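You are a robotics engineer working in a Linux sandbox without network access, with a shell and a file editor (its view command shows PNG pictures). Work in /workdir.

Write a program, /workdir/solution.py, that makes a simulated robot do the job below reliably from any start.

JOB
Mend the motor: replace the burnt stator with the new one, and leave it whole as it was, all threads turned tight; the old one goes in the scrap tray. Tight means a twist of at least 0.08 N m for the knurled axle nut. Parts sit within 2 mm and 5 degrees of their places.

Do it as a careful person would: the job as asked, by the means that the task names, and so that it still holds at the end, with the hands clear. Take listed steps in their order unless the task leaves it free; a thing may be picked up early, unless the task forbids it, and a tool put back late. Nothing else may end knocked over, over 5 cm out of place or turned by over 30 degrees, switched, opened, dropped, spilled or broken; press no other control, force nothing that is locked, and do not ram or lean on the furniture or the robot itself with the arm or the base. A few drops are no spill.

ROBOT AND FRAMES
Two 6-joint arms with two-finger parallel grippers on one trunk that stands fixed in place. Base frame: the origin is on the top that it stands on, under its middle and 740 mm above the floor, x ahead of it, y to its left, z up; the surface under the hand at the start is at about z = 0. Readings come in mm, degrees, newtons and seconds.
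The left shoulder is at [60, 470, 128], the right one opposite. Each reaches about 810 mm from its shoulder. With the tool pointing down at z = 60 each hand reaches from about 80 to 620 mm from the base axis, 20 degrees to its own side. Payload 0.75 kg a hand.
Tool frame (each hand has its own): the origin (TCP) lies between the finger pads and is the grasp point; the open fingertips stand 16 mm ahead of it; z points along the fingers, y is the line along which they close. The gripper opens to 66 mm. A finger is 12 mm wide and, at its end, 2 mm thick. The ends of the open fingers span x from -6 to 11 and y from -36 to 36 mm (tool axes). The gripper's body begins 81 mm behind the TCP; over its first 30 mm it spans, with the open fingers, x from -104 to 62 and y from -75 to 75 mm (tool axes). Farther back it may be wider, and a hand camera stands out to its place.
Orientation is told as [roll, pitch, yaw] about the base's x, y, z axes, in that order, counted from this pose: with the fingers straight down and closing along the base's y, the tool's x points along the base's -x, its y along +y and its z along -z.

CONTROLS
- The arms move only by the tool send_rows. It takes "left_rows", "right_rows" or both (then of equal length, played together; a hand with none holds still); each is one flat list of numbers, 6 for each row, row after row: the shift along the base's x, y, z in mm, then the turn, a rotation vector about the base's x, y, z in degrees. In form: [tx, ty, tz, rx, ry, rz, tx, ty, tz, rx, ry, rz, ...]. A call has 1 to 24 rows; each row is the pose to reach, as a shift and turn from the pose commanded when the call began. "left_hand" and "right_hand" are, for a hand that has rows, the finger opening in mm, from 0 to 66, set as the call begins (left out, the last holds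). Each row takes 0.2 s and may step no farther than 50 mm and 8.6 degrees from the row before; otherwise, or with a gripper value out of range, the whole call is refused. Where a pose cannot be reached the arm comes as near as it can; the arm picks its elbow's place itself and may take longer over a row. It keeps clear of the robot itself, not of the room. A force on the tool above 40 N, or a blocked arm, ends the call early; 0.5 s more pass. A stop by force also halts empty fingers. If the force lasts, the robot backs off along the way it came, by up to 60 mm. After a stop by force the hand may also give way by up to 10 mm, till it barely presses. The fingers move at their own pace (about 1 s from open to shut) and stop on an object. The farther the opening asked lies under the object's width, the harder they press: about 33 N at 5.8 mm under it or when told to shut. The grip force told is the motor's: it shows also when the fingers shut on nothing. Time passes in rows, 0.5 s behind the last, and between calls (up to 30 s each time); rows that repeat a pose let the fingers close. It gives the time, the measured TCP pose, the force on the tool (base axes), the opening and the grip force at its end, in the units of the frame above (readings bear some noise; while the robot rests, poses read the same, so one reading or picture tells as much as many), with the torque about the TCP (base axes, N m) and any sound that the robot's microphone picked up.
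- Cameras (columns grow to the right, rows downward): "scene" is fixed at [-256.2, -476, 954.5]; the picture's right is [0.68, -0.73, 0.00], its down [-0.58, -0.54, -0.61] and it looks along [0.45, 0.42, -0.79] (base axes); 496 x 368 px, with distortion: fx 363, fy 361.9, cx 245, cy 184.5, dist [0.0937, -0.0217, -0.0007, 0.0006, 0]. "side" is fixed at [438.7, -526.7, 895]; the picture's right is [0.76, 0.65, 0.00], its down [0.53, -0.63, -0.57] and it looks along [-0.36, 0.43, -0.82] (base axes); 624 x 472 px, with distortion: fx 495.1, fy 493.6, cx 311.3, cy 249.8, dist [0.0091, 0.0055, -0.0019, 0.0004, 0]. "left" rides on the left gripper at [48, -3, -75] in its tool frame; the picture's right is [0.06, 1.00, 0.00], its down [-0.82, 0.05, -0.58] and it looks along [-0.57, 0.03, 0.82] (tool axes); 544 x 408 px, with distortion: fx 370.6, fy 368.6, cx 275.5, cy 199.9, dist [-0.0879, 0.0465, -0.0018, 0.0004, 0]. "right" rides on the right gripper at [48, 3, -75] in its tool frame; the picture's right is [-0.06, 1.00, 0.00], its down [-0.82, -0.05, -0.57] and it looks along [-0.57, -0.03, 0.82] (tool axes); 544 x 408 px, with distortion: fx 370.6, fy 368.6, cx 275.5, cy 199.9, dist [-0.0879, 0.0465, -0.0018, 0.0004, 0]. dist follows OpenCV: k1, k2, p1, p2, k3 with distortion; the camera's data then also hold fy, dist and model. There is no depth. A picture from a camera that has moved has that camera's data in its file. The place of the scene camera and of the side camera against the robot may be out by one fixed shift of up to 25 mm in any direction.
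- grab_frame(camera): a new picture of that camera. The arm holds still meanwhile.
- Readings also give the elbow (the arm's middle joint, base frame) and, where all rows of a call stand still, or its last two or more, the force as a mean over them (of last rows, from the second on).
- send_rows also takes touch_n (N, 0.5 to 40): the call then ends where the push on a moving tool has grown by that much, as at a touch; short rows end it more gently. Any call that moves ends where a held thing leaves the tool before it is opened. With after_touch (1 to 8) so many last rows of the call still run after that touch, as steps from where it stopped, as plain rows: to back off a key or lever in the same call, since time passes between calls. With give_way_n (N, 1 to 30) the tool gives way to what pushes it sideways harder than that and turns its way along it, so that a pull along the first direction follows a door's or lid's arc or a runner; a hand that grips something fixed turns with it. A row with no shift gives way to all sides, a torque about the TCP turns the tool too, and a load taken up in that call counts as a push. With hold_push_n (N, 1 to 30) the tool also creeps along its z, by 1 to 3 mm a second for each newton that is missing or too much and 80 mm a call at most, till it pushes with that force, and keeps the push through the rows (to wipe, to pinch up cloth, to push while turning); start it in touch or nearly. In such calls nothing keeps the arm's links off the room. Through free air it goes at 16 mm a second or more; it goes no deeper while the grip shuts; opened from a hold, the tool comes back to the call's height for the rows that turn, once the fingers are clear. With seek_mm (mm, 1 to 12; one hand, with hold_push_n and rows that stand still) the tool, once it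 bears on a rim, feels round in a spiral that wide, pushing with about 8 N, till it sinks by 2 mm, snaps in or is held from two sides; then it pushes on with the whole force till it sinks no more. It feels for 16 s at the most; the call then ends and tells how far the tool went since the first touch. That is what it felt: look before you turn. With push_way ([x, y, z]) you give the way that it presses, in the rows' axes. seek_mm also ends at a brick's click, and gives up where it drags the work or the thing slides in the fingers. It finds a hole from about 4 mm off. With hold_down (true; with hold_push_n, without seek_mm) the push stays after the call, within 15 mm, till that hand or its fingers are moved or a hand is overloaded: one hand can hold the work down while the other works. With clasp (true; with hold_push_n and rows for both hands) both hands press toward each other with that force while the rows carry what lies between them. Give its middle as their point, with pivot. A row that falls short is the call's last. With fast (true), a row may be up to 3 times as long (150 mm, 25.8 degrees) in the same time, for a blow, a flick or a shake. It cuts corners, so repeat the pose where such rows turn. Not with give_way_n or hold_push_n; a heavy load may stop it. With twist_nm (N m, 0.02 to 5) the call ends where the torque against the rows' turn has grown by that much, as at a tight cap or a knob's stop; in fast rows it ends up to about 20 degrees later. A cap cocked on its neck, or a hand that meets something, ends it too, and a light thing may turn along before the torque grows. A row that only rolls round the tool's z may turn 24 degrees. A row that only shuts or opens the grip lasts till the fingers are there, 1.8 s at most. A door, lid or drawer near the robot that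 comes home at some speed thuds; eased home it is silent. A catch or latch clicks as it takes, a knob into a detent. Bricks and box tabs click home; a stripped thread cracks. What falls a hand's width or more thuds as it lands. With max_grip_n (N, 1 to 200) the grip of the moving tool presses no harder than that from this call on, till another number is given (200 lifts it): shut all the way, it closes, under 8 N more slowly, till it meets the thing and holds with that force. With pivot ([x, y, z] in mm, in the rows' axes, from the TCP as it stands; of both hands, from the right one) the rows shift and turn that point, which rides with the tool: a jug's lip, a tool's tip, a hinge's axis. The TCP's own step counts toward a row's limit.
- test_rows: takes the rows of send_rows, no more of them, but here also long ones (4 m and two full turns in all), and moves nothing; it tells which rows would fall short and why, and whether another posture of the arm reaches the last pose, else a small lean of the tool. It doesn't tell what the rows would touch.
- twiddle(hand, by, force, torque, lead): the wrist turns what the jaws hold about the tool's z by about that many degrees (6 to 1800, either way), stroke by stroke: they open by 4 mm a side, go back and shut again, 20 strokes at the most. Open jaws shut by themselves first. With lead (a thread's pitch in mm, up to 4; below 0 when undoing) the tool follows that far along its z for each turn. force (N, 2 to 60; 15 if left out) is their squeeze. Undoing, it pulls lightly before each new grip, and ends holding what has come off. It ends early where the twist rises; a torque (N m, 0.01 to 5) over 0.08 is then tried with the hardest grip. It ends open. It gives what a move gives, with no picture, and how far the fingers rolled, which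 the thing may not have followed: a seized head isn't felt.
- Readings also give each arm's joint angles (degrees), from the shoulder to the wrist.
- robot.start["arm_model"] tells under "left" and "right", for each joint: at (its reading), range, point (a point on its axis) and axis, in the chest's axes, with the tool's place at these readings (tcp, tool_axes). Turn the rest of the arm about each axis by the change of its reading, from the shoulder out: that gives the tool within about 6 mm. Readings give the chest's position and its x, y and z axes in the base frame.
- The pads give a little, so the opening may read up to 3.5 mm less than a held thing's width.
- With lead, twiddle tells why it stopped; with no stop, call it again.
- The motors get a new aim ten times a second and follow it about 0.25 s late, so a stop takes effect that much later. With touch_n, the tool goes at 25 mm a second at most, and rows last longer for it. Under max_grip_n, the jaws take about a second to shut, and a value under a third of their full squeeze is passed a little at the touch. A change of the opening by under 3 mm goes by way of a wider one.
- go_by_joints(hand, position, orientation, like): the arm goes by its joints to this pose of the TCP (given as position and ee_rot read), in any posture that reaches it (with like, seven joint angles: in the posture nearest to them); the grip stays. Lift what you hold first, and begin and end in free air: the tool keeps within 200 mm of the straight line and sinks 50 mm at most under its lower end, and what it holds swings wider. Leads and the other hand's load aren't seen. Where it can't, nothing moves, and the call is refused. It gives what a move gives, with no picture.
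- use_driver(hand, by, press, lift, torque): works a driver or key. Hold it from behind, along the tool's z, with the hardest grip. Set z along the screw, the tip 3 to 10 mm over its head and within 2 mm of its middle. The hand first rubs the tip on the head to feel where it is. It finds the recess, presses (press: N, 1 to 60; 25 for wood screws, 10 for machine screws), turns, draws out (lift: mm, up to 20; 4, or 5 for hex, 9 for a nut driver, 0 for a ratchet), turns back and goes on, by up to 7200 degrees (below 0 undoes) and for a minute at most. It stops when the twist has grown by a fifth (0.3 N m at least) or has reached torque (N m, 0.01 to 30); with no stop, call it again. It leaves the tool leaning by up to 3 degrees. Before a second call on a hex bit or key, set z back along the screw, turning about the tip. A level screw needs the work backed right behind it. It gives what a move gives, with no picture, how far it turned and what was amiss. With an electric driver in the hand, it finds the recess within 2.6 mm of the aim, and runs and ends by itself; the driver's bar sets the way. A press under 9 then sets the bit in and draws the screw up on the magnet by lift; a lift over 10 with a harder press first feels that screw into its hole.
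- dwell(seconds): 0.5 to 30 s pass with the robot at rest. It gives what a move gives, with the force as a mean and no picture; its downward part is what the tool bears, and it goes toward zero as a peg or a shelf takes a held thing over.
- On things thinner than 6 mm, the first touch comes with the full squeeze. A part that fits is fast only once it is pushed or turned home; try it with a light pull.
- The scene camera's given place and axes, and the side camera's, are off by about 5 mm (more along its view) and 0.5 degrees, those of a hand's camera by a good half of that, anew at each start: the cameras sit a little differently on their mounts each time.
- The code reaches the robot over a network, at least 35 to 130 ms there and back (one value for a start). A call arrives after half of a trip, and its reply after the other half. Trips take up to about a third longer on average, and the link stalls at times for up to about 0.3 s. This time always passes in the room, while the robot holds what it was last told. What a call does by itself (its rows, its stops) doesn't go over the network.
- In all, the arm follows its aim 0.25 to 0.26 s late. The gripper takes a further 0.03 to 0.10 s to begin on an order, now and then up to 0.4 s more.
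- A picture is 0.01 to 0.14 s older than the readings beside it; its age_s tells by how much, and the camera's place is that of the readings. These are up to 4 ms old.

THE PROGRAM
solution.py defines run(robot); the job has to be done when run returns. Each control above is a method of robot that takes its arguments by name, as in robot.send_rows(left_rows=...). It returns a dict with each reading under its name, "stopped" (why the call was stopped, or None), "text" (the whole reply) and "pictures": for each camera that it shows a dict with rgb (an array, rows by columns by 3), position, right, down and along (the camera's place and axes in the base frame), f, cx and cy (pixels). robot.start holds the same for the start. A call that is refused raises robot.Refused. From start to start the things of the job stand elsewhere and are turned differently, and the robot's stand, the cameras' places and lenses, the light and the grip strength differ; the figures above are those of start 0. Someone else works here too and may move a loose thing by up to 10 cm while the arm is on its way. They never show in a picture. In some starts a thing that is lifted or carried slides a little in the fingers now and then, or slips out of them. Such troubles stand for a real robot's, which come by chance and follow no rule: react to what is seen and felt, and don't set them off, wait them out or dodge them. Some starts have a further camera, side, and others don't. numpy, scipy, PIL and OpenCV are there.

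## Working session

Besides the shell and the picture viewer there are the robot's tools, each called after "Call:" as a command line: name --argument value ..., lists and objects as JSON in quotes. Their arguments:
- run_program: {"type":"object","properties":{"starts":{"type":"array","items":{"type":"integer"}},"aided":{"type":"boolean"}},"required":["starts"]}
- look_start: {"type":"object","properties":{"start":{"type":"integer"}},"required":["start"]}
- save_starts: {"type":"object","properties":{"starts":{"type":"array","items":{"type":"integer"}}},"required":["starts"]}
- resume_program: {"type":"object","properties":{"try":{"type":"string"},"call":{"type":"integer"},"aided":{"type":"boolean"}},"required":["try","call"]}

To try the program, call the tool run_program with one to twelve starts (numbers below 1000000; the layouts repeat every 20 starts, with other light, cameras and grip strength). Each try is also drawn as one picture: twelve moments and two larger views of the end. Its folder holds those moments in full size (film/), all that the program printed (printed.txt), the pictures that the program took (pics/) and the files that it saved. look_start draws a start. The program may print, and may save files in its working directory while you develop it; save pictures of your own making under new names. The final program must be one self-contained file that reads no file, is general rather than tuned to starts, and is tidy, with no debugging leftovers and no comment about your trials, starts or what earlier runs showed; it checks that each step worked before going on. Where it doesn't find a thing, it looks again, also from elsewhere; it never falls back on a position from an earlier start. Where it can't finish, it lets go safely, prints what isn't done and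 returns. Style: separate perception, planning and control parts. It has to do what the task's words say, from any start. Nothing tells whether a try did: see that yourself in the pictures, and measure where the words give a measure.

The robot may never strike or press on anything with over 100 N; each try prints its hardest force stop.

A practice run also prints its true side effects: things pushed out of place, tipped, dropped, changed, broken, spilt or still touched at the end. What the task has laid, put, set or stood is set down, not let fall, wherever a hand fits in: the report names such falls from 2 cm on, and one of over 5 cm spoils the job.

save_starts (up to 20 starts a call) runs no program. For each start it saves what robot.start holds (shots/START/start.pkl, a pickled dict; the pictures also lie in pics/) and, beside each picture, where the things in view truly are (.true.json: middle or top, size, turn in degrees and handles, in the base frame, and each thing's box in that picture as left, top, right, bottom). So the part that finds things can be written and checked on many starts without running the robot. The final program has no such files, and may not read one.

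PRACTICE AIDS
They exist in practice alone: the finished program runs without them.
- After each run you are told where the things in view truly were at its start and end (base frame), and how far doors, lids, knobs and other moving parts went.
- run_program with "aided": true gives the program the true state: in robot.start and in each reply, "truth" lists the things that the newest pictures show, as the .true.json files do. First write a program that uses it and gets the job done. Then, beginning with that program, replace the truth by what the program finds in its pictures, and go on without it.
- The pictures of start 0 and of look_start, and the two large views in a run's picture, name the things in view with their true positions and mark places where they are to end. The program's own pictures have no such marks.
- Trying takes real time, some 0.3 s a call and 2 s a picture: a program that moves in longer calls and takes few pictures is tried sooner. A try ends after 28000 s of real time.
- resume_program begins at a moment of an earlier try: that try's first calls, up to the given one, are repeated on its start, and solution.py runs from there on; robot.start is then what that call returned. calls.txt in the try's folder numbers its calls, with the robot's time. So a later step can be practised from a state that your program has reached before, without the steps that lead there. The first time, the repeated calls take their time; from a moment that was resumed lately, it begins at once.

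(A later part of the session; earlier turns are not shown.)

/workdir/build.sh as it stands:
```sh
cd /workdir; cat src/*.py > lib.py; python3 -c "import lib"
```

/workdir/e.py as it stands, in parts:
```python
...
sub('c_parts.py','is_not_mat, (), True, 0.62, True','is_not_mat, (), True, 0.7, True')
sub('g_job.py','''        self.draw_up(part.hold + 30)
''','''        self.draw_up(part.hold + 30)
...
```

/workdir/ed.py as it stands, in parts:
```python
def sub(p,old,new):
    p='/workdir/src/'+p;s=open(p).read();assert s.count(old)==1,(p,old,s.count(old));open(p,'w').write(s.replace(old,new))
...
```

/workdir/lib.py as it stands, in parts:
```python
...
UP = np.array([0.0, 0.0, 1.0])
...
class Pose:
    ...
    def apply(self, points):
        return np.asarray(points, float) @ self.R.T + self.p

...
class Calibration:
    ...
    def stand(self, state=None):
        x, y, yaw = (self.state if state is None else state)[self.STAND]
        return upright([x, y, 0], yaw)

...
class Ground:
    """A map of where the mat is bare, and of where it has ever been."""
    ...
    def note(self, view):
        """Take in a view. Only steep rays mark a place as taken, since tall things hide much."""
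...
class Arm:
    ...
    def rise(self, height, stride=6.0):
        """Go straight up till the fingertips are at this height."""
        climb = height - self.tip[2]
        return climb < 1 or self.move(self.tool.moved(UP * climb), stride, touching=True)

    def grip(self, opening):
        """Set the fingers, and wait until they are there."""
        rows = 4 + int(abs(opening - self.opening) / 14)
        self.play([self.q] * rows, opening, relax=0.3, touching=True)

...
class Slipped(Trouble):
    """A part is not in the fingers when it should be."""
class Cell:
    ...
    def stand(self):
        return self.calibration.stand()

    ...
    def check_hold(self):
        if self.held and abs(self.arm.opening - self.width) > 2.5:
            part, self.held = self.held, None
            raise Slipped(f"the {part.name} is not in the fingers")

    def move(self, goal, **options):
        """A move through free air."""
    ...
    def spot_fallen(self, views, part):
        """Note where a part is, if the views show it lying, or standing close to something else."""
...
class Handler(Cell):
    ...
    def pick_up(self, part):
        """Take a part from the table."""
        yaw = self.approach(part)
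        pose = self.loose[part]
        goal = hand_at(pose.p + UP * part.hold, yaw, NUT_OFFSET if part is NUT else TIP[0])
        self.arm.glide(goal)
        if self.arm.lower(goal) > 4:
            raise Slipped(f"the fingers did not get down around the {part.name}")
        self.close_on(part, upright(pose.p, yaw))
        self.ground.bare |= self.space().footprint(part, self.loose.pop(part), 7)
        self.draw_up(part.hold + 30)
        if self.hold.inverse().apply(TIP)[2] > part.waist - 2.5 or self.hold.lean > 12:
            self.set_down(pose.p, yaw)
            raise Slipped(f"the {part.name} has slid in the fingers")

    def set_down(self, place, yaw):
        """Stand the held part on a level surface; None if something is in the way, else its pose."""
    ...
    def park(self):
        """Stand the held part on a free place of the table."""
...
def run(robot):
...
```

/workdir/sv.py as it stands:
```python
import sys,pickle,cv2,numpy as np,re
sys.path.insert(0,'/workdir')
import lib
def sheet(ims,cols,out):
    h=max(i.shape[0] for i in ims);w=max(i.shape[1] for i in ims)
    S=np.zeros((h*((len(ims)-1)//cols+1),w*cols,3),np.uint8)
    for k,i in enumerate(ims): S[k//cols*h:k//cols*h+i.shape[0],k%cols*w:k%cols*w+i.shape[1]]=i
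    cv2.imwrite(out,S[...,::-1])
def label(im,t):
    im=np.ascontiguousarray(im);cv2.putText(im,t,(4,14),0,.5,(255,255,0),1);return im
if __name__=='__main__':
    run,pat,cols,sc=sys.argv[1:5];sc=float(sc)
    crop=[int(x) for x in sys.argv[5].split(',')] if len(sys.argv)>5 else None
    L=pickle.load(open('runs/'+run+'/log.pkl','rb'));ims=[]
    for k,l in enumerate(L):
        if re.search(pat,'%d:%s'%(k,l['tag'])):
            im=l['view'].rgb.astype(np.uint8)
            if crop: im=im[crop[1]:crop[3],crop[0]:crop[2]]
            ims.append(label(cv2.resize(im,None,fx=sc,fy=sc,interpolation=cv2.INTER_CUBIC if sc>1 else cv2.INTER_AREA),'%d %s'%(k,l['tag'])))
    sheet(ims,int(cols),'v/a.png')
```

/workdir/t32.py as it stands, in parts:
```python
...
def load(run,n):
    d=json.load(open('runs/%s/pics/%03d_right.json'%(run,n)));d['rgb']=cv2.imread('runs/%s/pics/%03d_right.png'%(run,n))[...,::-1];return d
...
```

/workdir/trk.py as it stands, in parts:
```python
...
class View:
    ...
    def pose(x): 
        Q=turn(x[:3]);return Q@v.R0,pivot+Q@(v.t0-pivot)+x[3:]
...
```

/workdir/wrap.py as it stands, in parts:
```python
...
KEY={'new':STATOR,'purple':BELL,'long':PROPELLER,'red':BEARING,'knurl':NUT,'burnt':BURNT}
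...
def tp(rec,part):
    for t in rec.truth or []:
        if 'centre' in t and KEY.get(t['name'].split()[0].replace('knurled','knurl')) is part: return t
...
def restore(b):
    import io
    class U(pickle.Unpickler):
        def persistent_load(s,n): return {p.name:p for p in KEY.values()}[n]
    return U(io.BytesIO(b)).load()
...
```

```bash
cd /workdir && cat src/c_parts.py src/d_ground.py
```

```text
# =============================================================================
# Perception: the motor's parts
# =============================================================================

def is_mat(c):
    return greenness(c) > 0.10


def is_not_mat(c):
    return greenness(c) < 0.08


def is_red(c):
    lead = c[..., 0] - np.maximum(c[..., 1], c[..., 2])
    return (lead > 0.2 * c[..., 0] + 5) & (np.abs(c[..., 1] - c[..., 2]) < 0.22 * lead + 5)


def is_rosy(c):
    lead = c[..., 0] - np.maximum(c[..., 1], c[..., 2])
    return (lead > 0.05 * c[..., 0] + 2) & (np.abs(c[..., 1] - c[..., 2]) < 0.3 * lead + 12)


def is_stray(c):
    """Neither the mat nor the tray."""
    return is_not_mat(c) & ~is_red(c)


def is_purple(c):
    return (c[..., 2] > 1.35 * c[..., 1] + 5) & (c[..., 0] > 0.95 * c[..., 1])


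def is_copper(c):
    return (c[..., 0] > 1.07 * c[..., 1] + 3) & (c[..., 1] > 1.1 * c[..., 2] + 2) & (c[..., 0] > 70)


def is_pale(c):
    return (greenness(c) < 0.07) & (c.min(-1) > 0.75 * c.max(-1)) & (c.mean(-1) > 75)


def is_soot(c):
    return (c.max(-1) < 55) & (c.min(-1) > 0.6 * c.max(-1) - 4)


class Part:
    """A part as a turned shape about its own z, with the origin in the middle of its underside.

    seat: the height of its underside in the whole motor.
    entry: the height of its underside where it has to be centred to slide on.
    hold: how far above its underside the fingertips go.
    profile: (radius, height) of the circles that make up its outline.
    rings: (radius, height, way) of circles on its top; way is 1 where the part's colour
        lies inside the circle, -1 where it lies outside, and 0 where any edge will do.
    plain: whether it has its colour all along its outline.
    sure: the share of its edges that a picture has to show.
    shiny: whether it mirrors the mat wherever its surface does not face up.
    tint: a test for its colour that also passes under glare.
    """

    def __init__(self, name, colour, seat, entry, hold, profile, rings=(),
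                 plain=False, sure=0.5, shiny=False, tint=None, blade=None):
        self.name, self.colour, self.seat, self.entry, self.hold = name, colour, seat, entry, hold
        self.profile, self.rings, self.blade = np.array(profile, float), rings, blade
        self.plain, self.sure, self.shiny, self.tint, self.by_hue = plain, sure, shiny, tint or colour, False
        self.radius = self.profile[:, 0].max()
        self.waist = self.profile[self.profile[:, 0] > self.radius - 0.3, 1].max()    # its full width ends here
        self.middle = 0.55 * self.waist
        self.width = 2 * self.radius - 0.8    # as the fingers read it
        self.skin = np.concatenate([circle(r, 72) + UP * z for r, z in self.profile])
        self.height = max(circle[1] for circle in list(profile) + list(rings))
        self.opening = 2 * self.radius + (14 if blade is None else 19)

    def outline(self):
        """The same shape, told from the mat by the hue along its outline alone."""
        other = copy.copy(self)
        other.colour, other.rings, other.plain, other.sure, other.by_hue = is_not_mat, (), True, 0.7, True
        return other

    def edges(self, view, pose):
        """Points of the part that show as edges, their normals in the picture, and
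        whether the part's own colour must lie on their inner side."""
        around = circle(1, 72)
        ways = around[:, :2]
        points = [self.skin[np.argmax(view.project(pose.apply(self.skin)) @ ways.T, 0)]]
        normals, tinted = [ways], [np.full(len(ways), self.plain)]
        lines = [(around * r + UP * z, np.cross(UP, around), around * (way or 1), way != 0)
                 for r, z, way in self.rings]
        if self.blade is not None:
            clear = np.abs(points[0][:, 1]) > 0.7 * self.radius
            points, normals, tinted = [points[0][clear]], [ways[clear]], [tinted[0][clear]]
            lines += [line + (False,) for line in self.blade_lines()]
        for where, along, outward, tint in lines:
            points.append(where)
            normals.append(line_normals(view, pose.apply(where), along @ pose.R.T, outward @ pose.R.T)[1])
            tinted.append(np.full(len(where), tint))
        return np.concatenate(points), np.concatenate(normals), np.concatenate(tinted)

    def blade_lines(self):
        reach = np.r_[np.arange(11, 50, 1.5), np.arange(50, 108, 4)]
        for column in (1, 3):
            line = np.c_[reach, np.interp(reach, *self.blade.T[[0, column]]), np.interp(reach, *self.blade.T[[0, column + 1]])]
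            for flip in ([1, 1, 1], [-1, -1, 1]):
                yield line * flip, unit(np.gradient(line, axis=0)) * flip, np.sign(line * [0, 1, 0]) * flip

    def judge(self, tinted):
        def direction(inner, outer):
            change = outer - inner
            shape = (-1,) + (1,) * (change.ndim - 2)
            good = np.where(tinted.reshape(shape), self.colour(inner) & ~self.colour(outer),
                            np.linalg.norm(change, axis=-1) > 9)
            return unit(change - self.by_hue * change.mean(-1, keepdims=True)) * good[..., None]
        return direction


# A blade's two edges: distance from the hub's axis, then side and height of each.
BLADE = np.array([[10, 4.4, 7.9, -5.1, 2.1], [20, 6.3, 8.5, -7.7, 1.7], [30, 9.4, 8.5, -10.8, 1.5],
                  [40, 11.1, 8.5, -12.4, 1.4], [55, 11.1, 7.7, -11.1, 2.2], [70, 9.9, 7.0, -8.9, 2.9],
                  [85, 7.9, 6.3, -6.6, 3.6], [100, 5.4, 5.7, -4.7, 4.0], [110, 2.9, 5.3, -3.3, 4.4]])

AXLE_TIP = 119.0
DOME = 21.5                  # the height of the grey top of the nut
BURNT = Part("burnt stator", is_soot, 66.0, 88, 7, [(15, 1), (15, 17), (14, 18.5)], plain=True, sure=0.25)
STATOR = Part("new stator", is_copper, 66.0, 88, 7, [(14.8, 1), (15, 17)],
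              [(14.4, 17.3, 1), (8.6, 17.3, -1), (6.6, 17.7, 0)], sure=0.29, shiny=True)
BELL = Part("bell", is_purple, 66.4, 98, 9, [(18.45, 0), (18.45, 21.2), (17.7, 23.2)], [(7.9, 26, -1), (2.7, 26, 0)])
PROPELLER = Part("propeller", is_pale, 92.3, AXLE_TIP, 4, [(7.9, 0), (7.9, 10)], [(7.9, 10, 0), (2.7, 10, 0)],
                 blade=BLADE)
BEARING = Part("thrust bearing", is_red, 102.3, AXLE_TIP, 2, [(8.7, 0.3), (8.7, 7.3), (8, 8)], [(6, 8, -1)],
               plain=True, tint=is_rosy)
NUT = Part("axle nut", is_not_mat, 110.6, AXLE_TIP, 3.2,
           [(8.7, 0), (8.7, 12), (7.9, 14), (7.8, 16), (6.7, 19), (5, 22), (3, 24), (0.5, 25)], sure=0.56, shiny=True)


def best_shift(view, part, pose, reach):
    """The shift of the part's picture, up to reach pixels, that puts most of its edges on edges."""
    points, normals, tinted = part.edges(view, pose)
    steps = np.arange(-reach, reach + 0.1, 1.5)
    shifts = np.stack(np.meshgrid(steps, steps), -1).reshape(-1, 2)
    pixels = view.project(pose.apply(points))[:, None] + shifts
    inner, outer = (view.colours(pixels + normals[:, None] * k) for k in (-2, 2))
    strength = np.minimum(((outer - inner) * part.judge(tinted)(inner, outer)).sum(-1) / 30, 1)
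    return shifts[np.argmax((strength * view.shows(pixels)).sum(0))]


def fit_part(view, part, guess, spread, search=6.0):
    """Fit a part's pose to its edges in a view, from a guess up to search mm off.

    spread is how far each of the pose's six numbers may stray.
    Returns the pose, the share of its visible edges that were found, and their count.
    """
    spread = np.maximum(np.array(spread, float), 1e-3)
    middle = guess.apply(UP * part.height / 2)
    shift = best_shift(view, part, guess, search * view.scale(middle))
    pixel, J = jacobian(lambda step: view.project(middle + step), np.zeros(3))
    x = np.r_[spread[:3] * np.linalg.pinv(J * spread[:3]).dot(shift), 0, 0, 0]
    centre = Pose(UP * part.height / 2)

    def pose_at(step):
        return (guess @ centre).nudged(step) @ centre.inverse()

    for reach in (6, 4, 3, 2):
        pose = pose_at(x)
        points, normals, tinted = part.edges(view, pose)
        pixels = view.project(pose.apply(points))
        found, edges = find_edges(view, pixels, normals, reach, part.judge(tinted), gap=2)
        if found.sum() < 12:
            return guess, 0.0, 0

        def residuals(step):
            return ((view.project(pose_at(step).apply(points)) - edges) * normals).sum(1)[found]
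        x, _, r = robust_fit(residuals, x, prior_of(*spread), max(reach / 2.2, 1.0), 1.0)
    good = np.count_nonzero(np.abs(r) < 1.0)
    return pose_at(x), good / max(np.count_nonzero(view.shows(pixels, 6)), 1), good


def fit_seated(view, part, stand, z, yaw):
    """A part that sits on the axle at about the height z, or None."""
    pose, share, count = fit_part(view, part, upright(stand.p + UP * z, yaw),
                                  [3, 3, 0, 0, 0, 10 * (part is PROPELLER)], search=4)
    return pose if share > part.sure and count >= 25 else None


def fit_blades(view, stand, yaw):
    """The propeller's yaw on the axle, within a quarter turn of the given one; None if unclear."""
    fits = [fit_part(view, PROPELLER, upright(stand.p + UP * PROPELLER.seat, yaw + more), [1, 1, 0, 0, 0, 10], 2)
            for more in range(-81, 91, 9)]
    pose, share, count = max(fits, key=lambda fit: fit[1] * min(fit[2], 60))
    return yaw + wrap(pose.yaw - yaw, 180) if share > PROPELLER.sure and count >= 25 else None


def find_domes(view, z):
    """The places on the level z where a view shows the nut's dome with mat all around it.

    The nut mirrors the mat, and only the top of its dome is plainly greyer.
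    """
    scale = view.scale(view.on_level([[view.width / 2, view.height / 3]], z)[0])
    green = cv2.GaussianBlur(greenness(view.rgb), (0, 0), 2.2 * scale)
    rows, columns = np.nonzero((green == minimum_filter(green, int(12 * scale) + 1)) & (green < 0.11) & ~view.blocked)
    disc = np.concatenate([circle(r, 6 * r) for r in range(1, 8)])
    for place in view.on_level(np.c_[columns, rows], z) if len(rows) else []:
        pixels = view.project(place + np.r_[circle(13), circle(19), circle(25)])
        beside = np.linalg.norm((view.on_level(pixels, z - DOME) - place)[:, :2], axis=1) > 13
        ring = view.colours(pixels)[view.shows(pixels) & beside]
        mat = np.median(greenness(ring)) if len(ring) >= 30 else 0
        if mat < 0.1 or np.mean(greenness(ring) > 0.55 * mat) < 0.95:
            continue
        for _ in range(3):
            weights = np.clip(0.85 - greenness(view.colours(view.project(place + disc))) / mat, 0.001, 0.6)
            place = place + weights @ disc / weights.sum()
        top = view.colours(view.project(place + disc[:36])).mean(0)
        if -0.15 < greenness(top) / mat < 0.4 and top.min() > 0.78 * top.max() and top.mean() > 0.9 * np.median(ring):
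            yield place


def fit_standing(view, part, guess, search):
    """A part that stands on the table near a guess, or None."""
    if part is NUT:
        for dome in find_domes(view, guess.p[2] + DOME):
            if np.linalg.norm(dome - UP * DOME - guess.p) < search:
                pose, share, _ = fit_part(view, part, upright(dome - UP * DOME), [2, 2, 0, 0, 0, 0], 1.5)
                if share > 0.39:
                    return pose if share > part.sure else upright(dome - UP * DOME)
        return None
    for model in (part, part.outline()):    # a lamp's glare may wash the colour out
        pose, share, count = fit_part(view, model, guess, [6, 6, 0, 0, 0, 6 * (part is PROPELLER)], search)
        if share > model.sure and count >= 25:
            return pose
    return None


def fit_held(view, part, tool, hold):
    """A held part's pose in the tool's frame, starting from the last one; None if unclear.

    A pose far from the last one needs a plainer fit, and any pose has to lie between the fingertips.
    """
    for search, spread, margin in ((3, [1.5, 0.3, 1.2, 0.3, 3, 1], 0), (9, [5, 0.3, 5, 0.3, 12, 1], 0.14)):
        pose, share, count = fit_part(view.seen_from(tool), part, hold, spread, search)
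        x, _, z = pose.inverse().apply(TIP)
        if share > max(part.sure + margin, 0.4) and count >= 25 and -7 < z < part.waist and abs(x) < part.radius + 3:
            return pose
    return None


def part_shadow(view, part, pose):
    """The pixels that a part covers."""
    mask = np.zeros(view.blocked.shape, np.uint8)
    shapes = [[heading(a) * (part.radius + 1.5) + UP * z for a in range(0, 360, 30) for z in (0, part.height)]]
    if part is PROPELLER:
        shapes += [[[x + dx, y, 5] for dx in (0, 19) for y in (-15, 15)] for x in range(-114, 114, 19)]
    for shape in shapes:
        cv2.fillConvexPoly(mask, cv2.convexHull(np.round(view.project(pose.apply(shape))).astype(np.int32)), 1)
    return mask > 0


# =============================================================================
# Perception: what lies where on the table
# =============================================================================

CELL = 3.0
TRAY = (120.0, 90.0, 24.0)
TRAY_FLOOR = 4.0


def grid(low, high, z=0.0):
    x, y = np.meshgrid(np.arange(low[0], high[0], CELL), np.arange(low[1], high[1], CELL), indexing="ij")
    return np.dstack([x, y, np.full_like(x, z)])


def in_box(points, pose, length, width):
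    local = np.abs(pose.inverse().apply(points))
    return (local[..., 0] <= length / 2) & (local[..., 1] <= width / 2)


def patches(view, colour, z):
    """The patches of a colour in a view, as their places on the level z, their areas and their pixels."""
    mask = (colour(cv2.GaussianBlur(view.rgb, (0, 0), 0.8)) & ~view.blocked).astype(np.uint8)
    mask = cv2.morphologyEx(mask, cv2.MORPH_CLOSE, np.ones((5, 5), np.uint8))
    _, labels, stats, centres = cv2.connectedComponentsWithStats(mask)
    for k in np.flatnonzero(stats[1:, cv2.CC_STAT_AREA] >= 12) + 1:
        place = view.on_level([centres[k]], z)[0]
        yield place, stats[k, cv2.CC_STAT_AREA] / view.scale(place) ** 2, np.argwhere(labels == k)[:, ::-1]


def find_box(views, colour, size, z, near, reach, margin=3.0):
    """The best place for a box of a colour on the level z, within reach of a point.

    Returns its pose on the table and a score, which is 1 for a whole box seen clear of others.
    """
    extent = np.hypot(*size) / 2 + margin + 12
    points = grid(near - reach - extent, near + reach + extent, z)
    total, count = 0.0, 0.0
    for view in views:
        pixels = view.project(points)
        shown = view.shows(pixels)
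        total, count = total + shown * np.where(colour(view.colours(pixels)), 1, -1), count + shown
    evidence = (total / np.maximum(count, 1)).astype(np.float32)
    half = np.ceil(extent / CELL) * CELL
    window = grid((-half, -half), (half + 1, half + 1))
    allowed = np.linalg.norm((points - near)[..., :2], axis=-1) <= reach
    best = None, -1.0
    for yaw in np.arange(0, 180, 3):
        inside, gap, rim = (in_box(window, upright([0, 0, 0], yaw), size[0] + 2 * more, size[1] + 2 * more)
                            for more in (0, margin, margin + 10))
        kernel = (inside / inside.sum() - (rim & ~gap) / (rim & ~gap).sum()) / 2
        score = np.where(allowed, cv2.filter2D(evidence, -1, kernel, borderType=cv2.BORDER_CONSTANT), -1)
        if score.max() > best[1]:
            best = upright(points.reshape(-1, 3)[score.argmax()] * [1, 1, 0], yaw), float(score.max())
    return best


def find_stand(view):
    """The stand's pose and its score: a plate that lies under the purple bell."""
    found = [find_box([view], is_not_mat, (2 * PLATE[0], 2 * PLATE[1]), 4, place, 35)
             for place, area, _ in patches(view, is_purple, BELL.seat + 18) if 150 < area < 2500]
    return max(found, key=lambda match: match[1], default=(None, 0.0))


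def find_tray(views, near, reach):
    return find_box(views, is_red, TRAY[:2], 18, near, reach)


def mat_around(view, part, place):
    """Whether a place has mat around it, which tells the parts from their likenesses on the leaflet."""
    ring = view.project(place + circle(part.radius + 10, 36))
    colours = view.colours(ring)[view.shows(ring)]
    return len(colours) >= 12 and np.mean(is_mat(colours)) > (0.6 if part is BURNT else 0.35)


def find_standing(view, part, near):
    """The poses in which a view seems to show a part standing on the table."""
    if part is PROPELLER:
        guess, score = find_box([view], is_pale, (190, 12), 6, near, 350, margin=12)
        guesses = [guess] if score > 0.4 else []
    elif part is NUT:
        guesses = [upright(dome - UP * DOME) for dome in find_domes(view, DOME)]
    else:
        guesses = [upright(place * [1, 1, 0]) for place, area, _ in patches(view, part.tint, 0.82 * part.height)
                   if 0.2 < area / (np.pi * part.radius ** 2) < 2.6 and mat_around(view, part, place)]
    fits = [fit_standing(view, part, guess, 12 if part is PROPELLER else 5) for guess in guesses]
    return [pose for pose in fits if pose is not None]


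def hull_of(pixels):
    """The convex outline of some pixels, and its middle."""
    hull = cv2.convexHull(np.float32(pixels))
    moments = cv2.moments(hull)
    return hull, np.array([moments["m10"], moments["m01"]]) / max(moments["m00"], 1e-6)


def overlap(a, b):
    common = cv2.intersectConvexConvex(a, b)[0]
    return common / (cv2.contourArea(a) + cv2.contourArea(b) - common)


def shows_top(view, part, pose):
    """Whether the upper end of a part has its colour around its hub and not on it, as its top has."""
    def share(radius, z):
        return np.mean(part.tint(view.colours(view.project(pose.apply(circle(radius) + UP * z)))))
    return all(share(1.27 * r, z) > share(0.7 * r, z) + 0.3 for r, z, way in part.rings if way < 0)


def fit_resting(sights, part, level):
    """How a part rests on a level, on either end or on its side, from pairs of a view and its pixels there.

    Returns how well its outline matches the pixels, and its pose.
    """
    hulls = [(view, *hull_of(pixels)) for view, pixels in sights]
    start = hulls[0][0].on_level([hulls[0][2]], level + part.middle)[0]
    fits = []
    for R in [np.eye(3)] + list(turn(circle(90, 36))):
        on_end = R[2, 2] > 0.5
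        pose = Pose([*start[:2], level + (0 if on_end else part.radius)], R)
        heights = pose.apply(part.skin)[:, 2] - level
        skin = part.skin[heights >= 0.72 * heights.max() * part.shiny]
        z = pose.apply(skin)[:, 2].mean()
        for _ in range(3):
            models = [hull_of(view.project(pose.apply(skin))) for view, *_ in hulls]
            ends = np.array([view.on_level([model[1], middle], z) for model, (view, _, middle) in zip(models, hulls)])
            pose = pose.moved(np.mean(ends[:, 1] - ends[:, 0], 0))
        score = np.mean([overlap(model[0], hull) for model, (_, hull, _) in zip(models, hulls)])
        fits.append((score - 0.1 * (on_end and part is STATOR), pose))    # its rim rounds its outline when it lies
    score, pose = max(fits, key=lambda fit: fit[0])
    if pose.lean < 45 and part in (BELL, STATOR) and not any(shows_top(view, part, pose) for view, _ in sights):
        pose = pose @ Pose(UP * part.height, turn([180, 0, 0]))
    return score, pose


def find_fallen(view, masked, part, level_at):
    """The ways in which a view may show a part that has fallen, as score, pose and pixels, the best first.

    masked is the same view with the known things blocked out.
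    """
    found = []
    for place, area, pixels in [*patches(view, part.tint, part.middle), *patches(masked, is_stray, part.middle)]:
        if 0.2 < area / (np.pi * part.radius ** 2) < 2.2 and (level_at(place) or mat_around(view, part, place)):
            found.append((*fit_resting([(view, pixels)], part, level_at(place)), pixels))
    return sorted(found, key=lambda match: -match[0])


class Ground:
    """A map of where the mat is bare, and of where it has ever been."""

    LOW, HIGH = np.array([-150.0, -660.0]), np.array([600.0, 240.0])

    def __init__(self):
        self.points = grid(self.LOW, self.HIGH)
        self.bare = np.zeros(self.points.shape[:2], bool)
        self.once_bare = self.bare.copy()

    def note(self, view):
        """Take in a view. Only steep rays mark a place as taken, since tall things hide much."""
        pixels = view.project(self.points)
        shown, mat = view.shows(pixels), is_mat(view.colours(pixels))
        steep = unit(view.pose.p - self.points)[..., 2] > 0.88
        self.bare = np.where(shown & (mat | steep), mat, self.bare)
        self.once_bare |= self.bare
```

```bash
cd /workdir && cat inj_exp.py | tail -80; echo ------; cat wrap.py; echo -----; tail -20 dev_solution.py
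```

```text
import sys; sys.path.insert(0,'/workdir')
import wrap as W,numpy as np
from lib import *
def body(rec):
    rng=np.random.default_rng(int(abs(rec.start['right_position'][0]*1000+rec.start['right_position'][1]*77)))
    todo=[(p,ph) for p,ph in ((NUT,0),(BEARING,0),(BELL,0),(BURNT,0),(STATOR,1),(BELL,1),(BEARING,1),(NUT,1),(PROPELLER,0)) if rng.random()<(.5 if p is not PROPELLER else .25)]
    ot=Cell.travel;busy=[]
    def travel(s,goal):
        part=s.held;key=(part,int(BURNT not in s.motor and BURNT is not part))
        if part and key in todo and not busy and np.linalg.norm((goal.p-s.arm.tool.p)[:2])>60:
            todo.remove(key);arm=s.arm
            f=rng.uniform(.25,.9) if key[1]==0 else rng.uniform(.05,.75)
            s.move(arm.tool.at_height(CARRY+TIP_Z));a=arm.tool;d=(goal.p-a.p)*[1,1,0]
            lean=0 if part is PROPELLER or rng.random()<.35 else rng.choice([-1,1])*rng.uniform(40,65)
            s.move(a.moved(d*f));s.held=None
            if lean:
                yaw=bearing_of(arm.tip-arm.shoulder)-60
                p=arm.tip;s.move(leaning(p,yaw,0));s.move(leaning(p,yaw,lean));arm.grip(part.opening);s.move(leaning(p,yaw,0))
            else: arm.move(arm.tool.moved(unit(d)*50),stride=25,opening=part.opening)
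            print('DROP',part.name,key[1],'lean %.0f'%lean,'at',(arm.tip-s.stand.p)[:2].round(),'n',rec.n)
            raise Slipped('injected')
        return ot(s,goal)
    Cell.travel=travel
    oe=Cell.examine
    def ex(s,part):
        r=oe(s,part);t=W.tp(rec,part);P=s.loose[part]
        print('  exam n%d'%rec.n,'tilt %.0f'%np.degrees(np.arccos(np.clip(P.R[2,2],-1,1))),'true',t and (t['tilt'],t['centre']),'err',t and (P.apply(UP*part.height/2)-(s.stand.p-rec.axle)-t['centre']).round())
        return r
    Cell.examine=ex
    os_=Handler.stand_up
    def su(s,part):
        busy.append(1)
        try: return os_(s,part)
        finally: busy.pop()
    Handler.stand_up=su
    import lib;lib.run(rec)
def run(robot): W.main(robot,body)
------
"""dev wrapper: logs calls, pictures and truth"""
import sys; sys.path.insert(0,'/workdir')
import re,pickle,numpy as np,lib,traceback,time,copy
from lib import *
np.set_printoptions(linewidth=200,suppress=True,precision=1)
KEY={'new':STATOR,'purple':BELL,'long':PROPELLER,'red':BEARING,'knurl':NUT,'burnt':BURNT}
class Rec:
    def __init__(s,robot):
        s.robot=robot;s.start=robot.start;s.Refused=robot.Refused;s.log=[];s.job=None;s.n=0;s.t=robot.start['time_s'];s.truth=None;s.views=[];s.axle=None;s.out=open('steps.txt','w',buffering=1)
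    def stack(s):
        return '/'.join(f.name for f in traceback.extract_stack() if f.filename.endswith('lib.py') and f.name not in('run','carry_out','play','remove','install','__init__','persist','fasten'))
    def __getattr__(s,name):
        def f(**k):
            r=getattr(s.robot,name)(**k);s.n+=1;s.t=r.get('time_s',s.t)
            if r.get('truth') is not None and name=='grab_frame': s.truth=r['truth']
            extra=r['text'].split('1.0]]')[-1].strip().replace('\n',' | ') if name!='grab_frame' else ''
            j=s.job;held=j.held.name[:6] if j and j.held else ''
            extra=re.sub(r'stops so far: \d+, the hardest at \d+ N','',extra).strip(' |')
            if r.get('stopped') or (extra and name!='grab_frame' and 'truth' not in extra[:12]):
                m='  ! %d %.0f %s %s %s'%(s.n,s.t,s.stack(),held,extra[:110]);print(m);s.out.write(m+'\n')
            s.log.append(dict(n=s.n,name=name,where=s.stack(),held=held,reply={a:b for a,b in r.items() if a not in('pictures','truth')},args=k,
               tip=(j.calibration.tool(j.arm.chain.inverse(Pose(r['right_position'],tool_axes(*r['right_ee_rot'])),np.array(r['right_joint angles'])[Chain.JOINTS])).apply(TIP) if j and name=='send_rows' else None),stand=j.stand.p if j else None))
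            return r
        return f
def tp(rec,part):
    for t in rec.truth or []:
        if 'centre' in t and KEY.get(t['name'].split()[0].replace('knurled','knurl')) is part: return t
def hook(rec):
    oi=Job.__init__
    def init(s,r): oi(s,r);rec.job=s
    Job.__init__=init
    ol=Arm.look
    def look(s):
        v=ol(s);j=rec.job
        rec.views.append(dict(n=rec.n,tag='%d %s'%(rec.n,rec.stack()),view=v,truth=rec.truth,held=j.held and j.held.name,hold0=j.hold,job=j))
        return v
    Arm.look=look
    oc=Cell.look
    def clook(s,landmark=None):
        v=oc(s,landmark);L=rec.views[-1];L.update(hold=s.hold if s.held else None,tool=s.arm.tool,stand=s.stand,state=s.calibration.state.copy(),eye=s.calibration.eye(),loose={k.name:p for k,p in s.loose.items()})
        for t in rec.truth or []:
            if t['name'][:5] in('purpl','knurl','burnt') and 'centre' in t and t['centre'][2]>60 and rec.axle is None: rec.axle=np.array(t['centre'])*[1,1,0]
        if s.held and tp(rec,s.held) and rec.axle is not None:
            t=tp(rec,s.held);P=s.arm.tool@s.hold;L['err']=P.apply(UP*s.held.height/2)-(s.stand.p-rec.axle)-t['centre'];L['tilt']=(P.lean,t['tilt'])
        return v
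    Cell.look=clook
    for cls,name in((Cell,'survey'),(Cell,'search'),(Handler,'recover'),(Handler,'take_off'),(Handler,'pick_up'),(Handler,'park'),(Handler,'scrap'),(Handler,'put_on'),(Job,'unscrew'),(Job,'screw_on'),(Arm,'lower')):
        def mk(f,name):
            def g(s,*a,**k):
                r=f(s,*a,**k);j=rec.job
                msg='%s %s n%d t%.0f'%(name,a[0].name if a and isinstance(a[0],Part) else '',rec.n,rec.t)
                if name=='lower': msg='   lower rest %.1f off %s F %s'%(r,s.tool.step_to(a[0])[:2],s.force)
                elif j.held: L=rec.views[-1];msg+=' hold %s lean %.1f err %s tilt %s w %.1f'%(j.hold.p,j.hold.lean,L.get('err'),np.array(L.get('tilt',0)),j.arm.opening)
                rec.out.write(msg+'\n')
                if name!='lower': rec.states[rec.n]=snapshot(j)
                return r
            return g
        setattr(cls,name,mk(getattr(cls,name),name))
    rec.states={}
def snapshot(j):
    a=j.arm;keep=a.robot,j.robot;a.robot=j.robot=None
    class P(pickle.Pickler):
        def persistent_id(s,o): return o.name if isinstance(o,Part) else None
    import io;b=io.BytesIO();P(b).dump(j);a.robot,j.robot=keep;return b.getvalue()
def restore(b):
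    import io
    class U(pickle.Unpickler):
        def persistent_load(s,n): return {p.name:p for p in KEY.values()}[n]
    return U(io.BytesIO(b)).load()
def main(robot,body=None):
    rec=Rec(robot);hook(rec);t0=time.process_time()
    try:
        (body or lib.run)(rec)
        rec.job.arm.look()
        for t in rec.truth or []:
            if t['name'].startswith('knurl'): print('nut',[x for x in rec.views[0]['truth'] if x['name'].startswith('knurl')][:1] and {k:v for k,v in t.items() if k in('centre','yaw','turn','tilt')})
    finally:
        for L in rec.views:
            L.pop('job',None);L['view'].rgb=np.clip(L['view'].rgb,0,255).astype(np.uint8)
        pickle.dump(rec.views,open('log.pkl','wb'));pickle.dump(rec.log,open('calls.pkl','wb'));pickle.dump(rec.states,open('states.pkl','wb'))
        print('END n%d t%.0f pics %d cpu %.0f'%(rec.n,rec.t,len(rec.views),time.process_time()-t0))
def resume(rec,run,n):
    j=restore(pickle.load(open('/workdir/runs/%s/states.pkl'%run,'rb'))[n]);j.robot=j.arm.robot=rec;rec.job=j;rec.n=n;return j
-----
import sys; sys.path.insert(0,'/workdir')
import wrap
def run(robot): wrap.main(robot)
```

```bash
cd /workdir && cat t46.py; echo ----; cat t47.py; echo ---; cat ed.py; for s in 0 1 2 3 5 6 7 9 10 11; do echo == $s; grep -h "DROP\|stopped\|not done" runs/034_start$s/printed.txt | cut -c1-140; done
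```

```text
# false-fallen rate on standing parts, from logged approach views
import pickle,cv2,numpy as np,sys,glob,collections
import wrap as W
from lib import *
from multiprocessing import Pool
def one(run):
    L=pickle.load(open(run+'/log.pkl','rb'));out=[]
    axle=next((np.array(t['centre'])*[1,1,0] for l in L for t in l['truth'] or [] if t['name'][:5]=='purpl' and t['centre'][2]>60),None)
    for l in L:
        if 'stand' not in l or l['held'] or axle is None: continue
        v=l['view']
        if not 230<v.pose.p[2]<300: continue
        v.rgb=v.rgb.astype(np.float32)
        class r: truth=l['truth']
        for part in (NUT,BEARING,BELL,STATOR,BURNT):
            t=W.tp(r,part)
            if not t or t['centre'][2]>20: continue
            c=np.array(t['centre'])+(l['stand'].p-axle)
            if np.linalg.norm((c-v.pose.p)[:2])>100 or not v.shows(v.project(c+circle(25))).all(): continue
            f=[m for m in find_fallen(v,part,lambda p:4*(part is BURNT)) if np.linalg.norm((m[0].p-c)[:2])<25]
            out.append((part.name,run[5:],l['n'],t['tilt'],f[0][0].R[2,2] if f else None,f[0][1] if f else 0,np.linalg.norm((f[0][0].p-c)[:2]) if f else 0))
    return out
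if __name__=='__main__':
    R=sum(Pool(8).map(one,[r for r in sorted(glob.glob('runs/02[5689]*')) if glob.glob(r+'/log.pkl')]),[])
    for p in set(r[0] for r in R):
        X=[r for r in R if r[0]==p];print(p,len(X),collections.Counter(None if r[4] is None else round(r[4]) for r in X),'score',np.percentile([r[5] for r in X],[0,5,50]).round(2).tolist(),'err',np.percentile([r[6] for r in X],[50,100]))
        print([(r[1],r[2],r[4] and round(r[4]),round(r[5],2)) for r in X if r[4] is None or r[4]<.5][:8])
----
import pickle,sys,cv2,numpy as np
import wrap as W
from lib import *
from sv import sheet,label
ims=[]
for spec in sys.argv[3:]:
    st,ns=spec.split(':');L=pickle.load(open('runs/%s_start%s/log.pkl'%(sys.argv[1],st),'rb'))
    for n in ns.split(','):
        l=min(L,key=lambda l:abs(l['n']-int(n)));sc=float(sys.argv[2])
        ims.append(label(cv2.resize(l['view'].rgb,None,fx=sc,fy=sc,interpolation=cv2.INTER_AREA),st+' '+l['tag'][:40]))
sheet(ims,4,'v/a.png')
---
def sub(p,old,new):
    p='/workdir/src/'+p;s=open(p).read();assert s.count(old)==1,(p,old,s.count(old));open(p,'w').write(s.replace(old,new))
def between(p,a,b,new):
    p='/workdir/src/'+p;s=open(p).read();assert s.count(a)==1,(a,s.count(a));i=s.index(a);j=s.index(b,i+1) if b else len(s);open(p,'w').write(s[:i]+new+s[j:])
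== 0
DROP bell 0 lean 65 at [ 16. -63.] n 221
DROP new stator 1 lean 0 at [ -25. -145.] n 509
  ! 573 746 pick_up/draw_up/rise/move new st stopped in row 8 (right hand): the held thing left the tool; the commanded pose is now the meas
DROP bell 1 lean 0 at [ 13. -36.] n 644
DROP axle nut 1 lean -50 at [ 100. -173.] n 893
== 1
DROP axle nut 0 lean -42 at [ 61. -13.] n 127
stopped: the axle nut keeps getting away
not done: take the motor apart; scrap the burnt stator; fit the new stator; put the motor together; tighten the axle nut
== 2
DROP axle nut 0 lean 0 at [ 103. -238.] n 136
DROP bell 0 lean 47 at [ 36. -96.] n 276
stopped: the bell keeps getting away
stopped: the bell is not in the fingers
not done: take the motor apart; scrap the burnt stator; fit the new stator; put the motor together; tighten the axle nut
== 3
DROP thrust bearing 0 lean 0 at [  44. -112.] n 159
DROP bell 0 lean -48 at [  46. -143.] n 258
DROP new stator 1 lean 0 at [ -2. -47.] n 360
stopped: the new stator keeps getting away
not done: fit the new stator; put the motor together; tighten the axle nut
== 5
DROP axle nut 0 lean 42 at [ -52. -226.] n 130
DROP thrust bearing 0 lean -54 at [ 111. -238.] n 243
DROP bell 0 lean 44 at [  -9. -242.] n 344
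stopped: the bell keeps getting away
not done: take the motor apart; scrap the burnt stator; fit the new stator; put the motor together; tighten the axle nut
== 6
DROP axle nut 0 lean 0 at [  79. -147.] n 124
stopped: the axle nut keeps getting away
not done: take the motor apart; scrap the burnt stator; fit the new stator; put the motor together; tighten the axle nut
== 7
DROP axle nut 0 lean 47 at [  39. -234.] n 131
stopped: the axle nut keeps getting away
not done: take the motor apart; scrap the burnt stator; fit the new stator; put the motor together; tighten the axle nut
== 9
DROP axle nut 0 lean 0 at [   1. -305.] n 132
stopped: the axle nut keeps getting away
not done: take the motor apart; scrap the burnt stator; fit the new stator; put the motor together; tighten the axle nut
== 10
DROP bell 0 lean 42 at [  81. -184.] n 221
DROP burnt stator 0 lean 47 at [  48. -172.] n 395
stopped: a pose is out of reach
not done: scrap the burnt stator; fit the new stator; put the motor together; tighten the axle nut
== 11
DROP thrust bearing 0 lean 54 at [ 16. -77.] n 162
stopped: a pose is out of reach
not done: take the motor apart; scrap the burnt stator; fit the new stator; put the motor together; tighten the axle nut
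```

```bash
cd /workdir && python3 - <<'E'
from ed import *
sub('g_job.py','''        part, self.held = self.held, None
        self.arm.grip(part.opening)
        self.arm.rise(height)
''','''        part, self.held = self.held, None
        self.arm.grip(self.width + part.opening - part.width)
        self.arm.rise(height)
''')
sub('g_job.py','''            self.set_down(pose.p, yaw)
            raise Slipped(f"the {part.name} has slid in the fingers")''','''            if not self.set_down(pose.p, yaw):
                self.park()
            raise Slipped(f"the {part.name} has slid in the fingers")''')
E
sh build.sh
cat > t48.py <<'E'
# offline: spot_fallen on logged search sweeps
import pickle,cv2,numpy as np,sys,glob,collections,time
import wrap as W
from lib import *
from multiprocessing import Pool
def one(run):
    L=pickle.load(open(run+'/log.pkl','rb'));S=pickle.load(open(run+'/states.pkl','rb'));out=[]
    axle=next((np.array(t['centre'])*[1,1,0] for l in L for t in l['truth'] or [] if t['name'][:5]=='purpl' and t['centre'][2]>60),None)
    drops=[(int(l.split()[-1]),' '.join(l.split()[1:]).split(' lean')[0][:-2]) for l in open(run+'/printed.txt') if l.startswith('DROP')]
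    groups=[]
    for i,l in enumerate(L):
        l['view'].rgb=l['view'].rgb.astype(np.float32)
        if 'search/sweep' in l['tag']:
            if groups and groups[-1][-1]==i-1 and len(groups[-1])<6: groups[-1].append(i)
            else: groups.append([i])
    once=None
    for g in groups:
        n=L[g[0]]['n'];name=[d for d in drops if d[0]<n]
        if not name: continue
        part={p.name:p for p in W.KEY.values()}[name[-1][1]]
        j=W.restore(S[max(k for k in S if k<n)])
        G=Ground()
        for l in L[:g[-1]+1]:
            if not l['held']: G.note(l['view'])
        j.ground=G;j.loose.pop(part,None);j.motor=[p for p in j.motor if p is not part];j.held=None
        if len(g)<6:
            out.append((run[5:],n,part.name,'standing hit in old code'));continue
        tr=None
        for i in g:
            class r: truth=L[i]['truth']
            tr=W.tp(r,part) or tr
        t0=time.time();ok=j.spot_fallen([L[i]['view'] for i in g],part)
        P=j.loose.get(part)
        out.append((run[5:],n,part.name,'true',tr and (np.round(tr['centre']).tolist(),tr['tilt']),'found',ok and ((P.apply(UP*part.height/2)-(j.stand.p-axle)).round().tolist(),round(float(np.degrees(np.arccos(np.clip(P.R[2,2],-1,1)))))),'%.1fs'%(time.time()-t0)))
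    return out
if __name__=='__main__':
    for o in sum(Pool(8).map(one,sorted(glob.glob('runs/%s_*'%sys.argv[1]))),[]): print(*o)
E
nproc; timeout 550 python3 t48.py 034
```

```text
2
034_start0 226 bell true ([199.0, -14.0, 19.0], 90) found ([201.0, -17.0, 18.0], 90) 3.1s
034_start0 316 bell standing hit in old code
034_start0 514 new stator standing hit in old code
034_start0 543 new stator standing hit in old code
034_start0 579 new stator standing hit in old code
034_start0 649 bell true ([174.0, -286.0, 19.0], 90) found ([172.0, -287.0, 18.0], 90) 3.6s
034_start0 786 bell standing hit in old code
034_start0 898 axle nut standing hit in old code
034_start1 132 axle nut true ([298.0, -33.0, 9.0], 90) found ([301.0, -33.0, 9.0], 90) 4.8s
034_start1 164 axle nut true ([298.0, -33.0, 9.0], 90) found ([300.0, -32.0, 9.0], 90) 4.0s
034_start1 196 axle nut true ([298.0, -33.0, 9.0], 90) found ([302.0, -49.0, 9.0], 90) 4.5s
034_start1 229 axle nut true ([298.0, -33.0, 9.0], 90) found ([303.0, -55.0, 9.0], 90) 5.9s
034_start1 261 axle nut true ([298.0, -33.0, 9.0], 90) found ([300.0, -32.0, 9.0], 90) 5.2s
034_start10 226 bell standing hit in old code
034_start10 400 burnt stator standing hit in old code
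034_start10 436 burnt stator standing hit in old code
034_start10 444 burnt stator standing hit in old code
034_start10 457 burnt stator standing hit in old code
034_start10 470 burnt stator standing hit in old code
034_start10 478 burnt stator standing hit in old code
034_start10 491 burnt stator standing hit in old code
034_start11 167 thrust bearing true ([79.0, -223.0, 13.0], 90) found ([-55.0, 156.0, 9.0], 90) 4.6s
034_start2 141 axle nut standing hit in old code
034_start2 162 axle nut standing hit in old code
034_start2 281 bell true ([417.0, -876.0, -727.0], 0) found False 3.7s
034_start2 320 bell true ([417.0, -876.0, -727.0], 0) found False 2.6s
034_start2 355 bell true ([417.0, -876.0, -727.0], 0) found False 3.4s
034_start2 390 bell true ([417.0, -876.0, -727.0], 0) found False 2.7s
034_start2 426 bell true ([417.0, -876.0, -727.0], 0) found False 3.2s
034_start3 164 thrust bearing standing hit in old code
034_start3 263 bell standing hit in old code
034_start3 365 new stator true ([87.0, -303.0, 15.0], 90) found ([248.0, -315.0, 13.0], 180) 4.5s
034_start3 408 new stator standing hit in old code
034_start3 425 new stator true ([87.0, -303.0, 15.0], 90) found ([249.0, -319.0, 13.0], 180) 6.0s
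034_start3 448 new stator true ([87.0, -303.0, 15.0], 90) found ([249.0, -319.0, 13.0], 180) 4.0s
034_start3 491 new stator true ([87.0, -303.0, 15.0], 90) found ([211.0, -297.0, 19.0], 90) 2.5s
034_start3 533 new stator standing hit in old code
034_start3 555 new stator standing hit in old code
034_start3 568 new stator true ([87.0, -303.0, 15.0], 90) found ([248.0, -319.0, 13.0], 180) 0.8s
034_start5 135 axle nut standing hit in old code
034_start5 248 thrust bearing standing hit in old code
034_start5 349 bell true ([9.0, -75.0, 19.0], 90) found ([14.0, -73.0, 18.0], 90) 3.8s
034_start5 395 bell true ([9.0, -75.0, 19.0], 90) found ([12.0, -70.0, 18.0], 90) 3.1s
034_start5 441 bell true ([9.0, -75.0, 19.0], 90) found ([13.0, -71.0, 18.0], 90) 3.1s
034_start5 488 bell true ([9.0, -75.0, 19.0], 90) found ([12.0, -71.0, 18.0], 90) 3.3s
034_start5 534 bell true ([9.0, -75.0, 19.0], 90) found ([12.0, -70.0, 18.0], 90) 1.7s
034_start6 129 axle nut true ([213.0, -123.0, 12.0], 0) found ([309.0, -204.0, 9.0], 90) 5.3s
034_start6 162 axle nut true ([213.0, -123.0, 12.0], 0) found ([213.0, -126.0, 13.0], 0) 7.4s
034_start6 197 axle nut true ([213.0, -123.0, 12.0], 0) found ([214.0, -126.0, 13.0], 0) 6.0s
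034_start6 229 axle nut true ([213.0, -123.0, 12.0], 0) found ([214.0, -125.0, 13.0], 0) 5.4s
034_start6 263 axle nut true ([213.0, -123.0, 12.0], 0) found ([214.0, -125.0, 13.0], 0) 6.1s
034_start7 136 axle nut true ([145.0, -205.0, 13.0], 90) found ([143.0, -205.0, 13.0], 90) 4.5s
034_start7 170 axle nut true ([145.0, -205.0, 13.0], 90) found ([145.0, -206.0, 13.0], 90) 4.3s
034_start7 203 axle nut true ([145.0, -205.0, 13.0], 90) found ([144.0, -205.0, 13.0], 90) 4.5s
034_start7 246 axle nut true ([143.0, -231.0, 13.0], 90) found ([137.0, -228.0, 13.0], 90) 6.0s
034_start7 281 axle nut true ([143.0, -231.0, 13.0], 90) found ([138.0, -229.0, 13.0], 90) 4.4s
034_start9 137 axle nut true ([159.0, -53.0, 19.0], 90) found False 3.4s
034_start9 170 axle nut true ([159.0, -53.0, 19.0], 90) found ([-61.0, -103.0, 9.0], 90) 1.6s
034_start9 220 axle nut true ([159.0, -53.0, 19.0], 90) found ([186.0, -57.0, 15.0], 90) 2.2s
034_start9 273 axle nut true ([159.0, -53.0, 19.0], 90) found ([238.0, -108.0, 9.0], 90) 1.0s
034_start9 311 axle nut true ([159.0, -53.0, 19.0], 90) found ([237.0, -112.0, 9.0], 90) 1.0s
```

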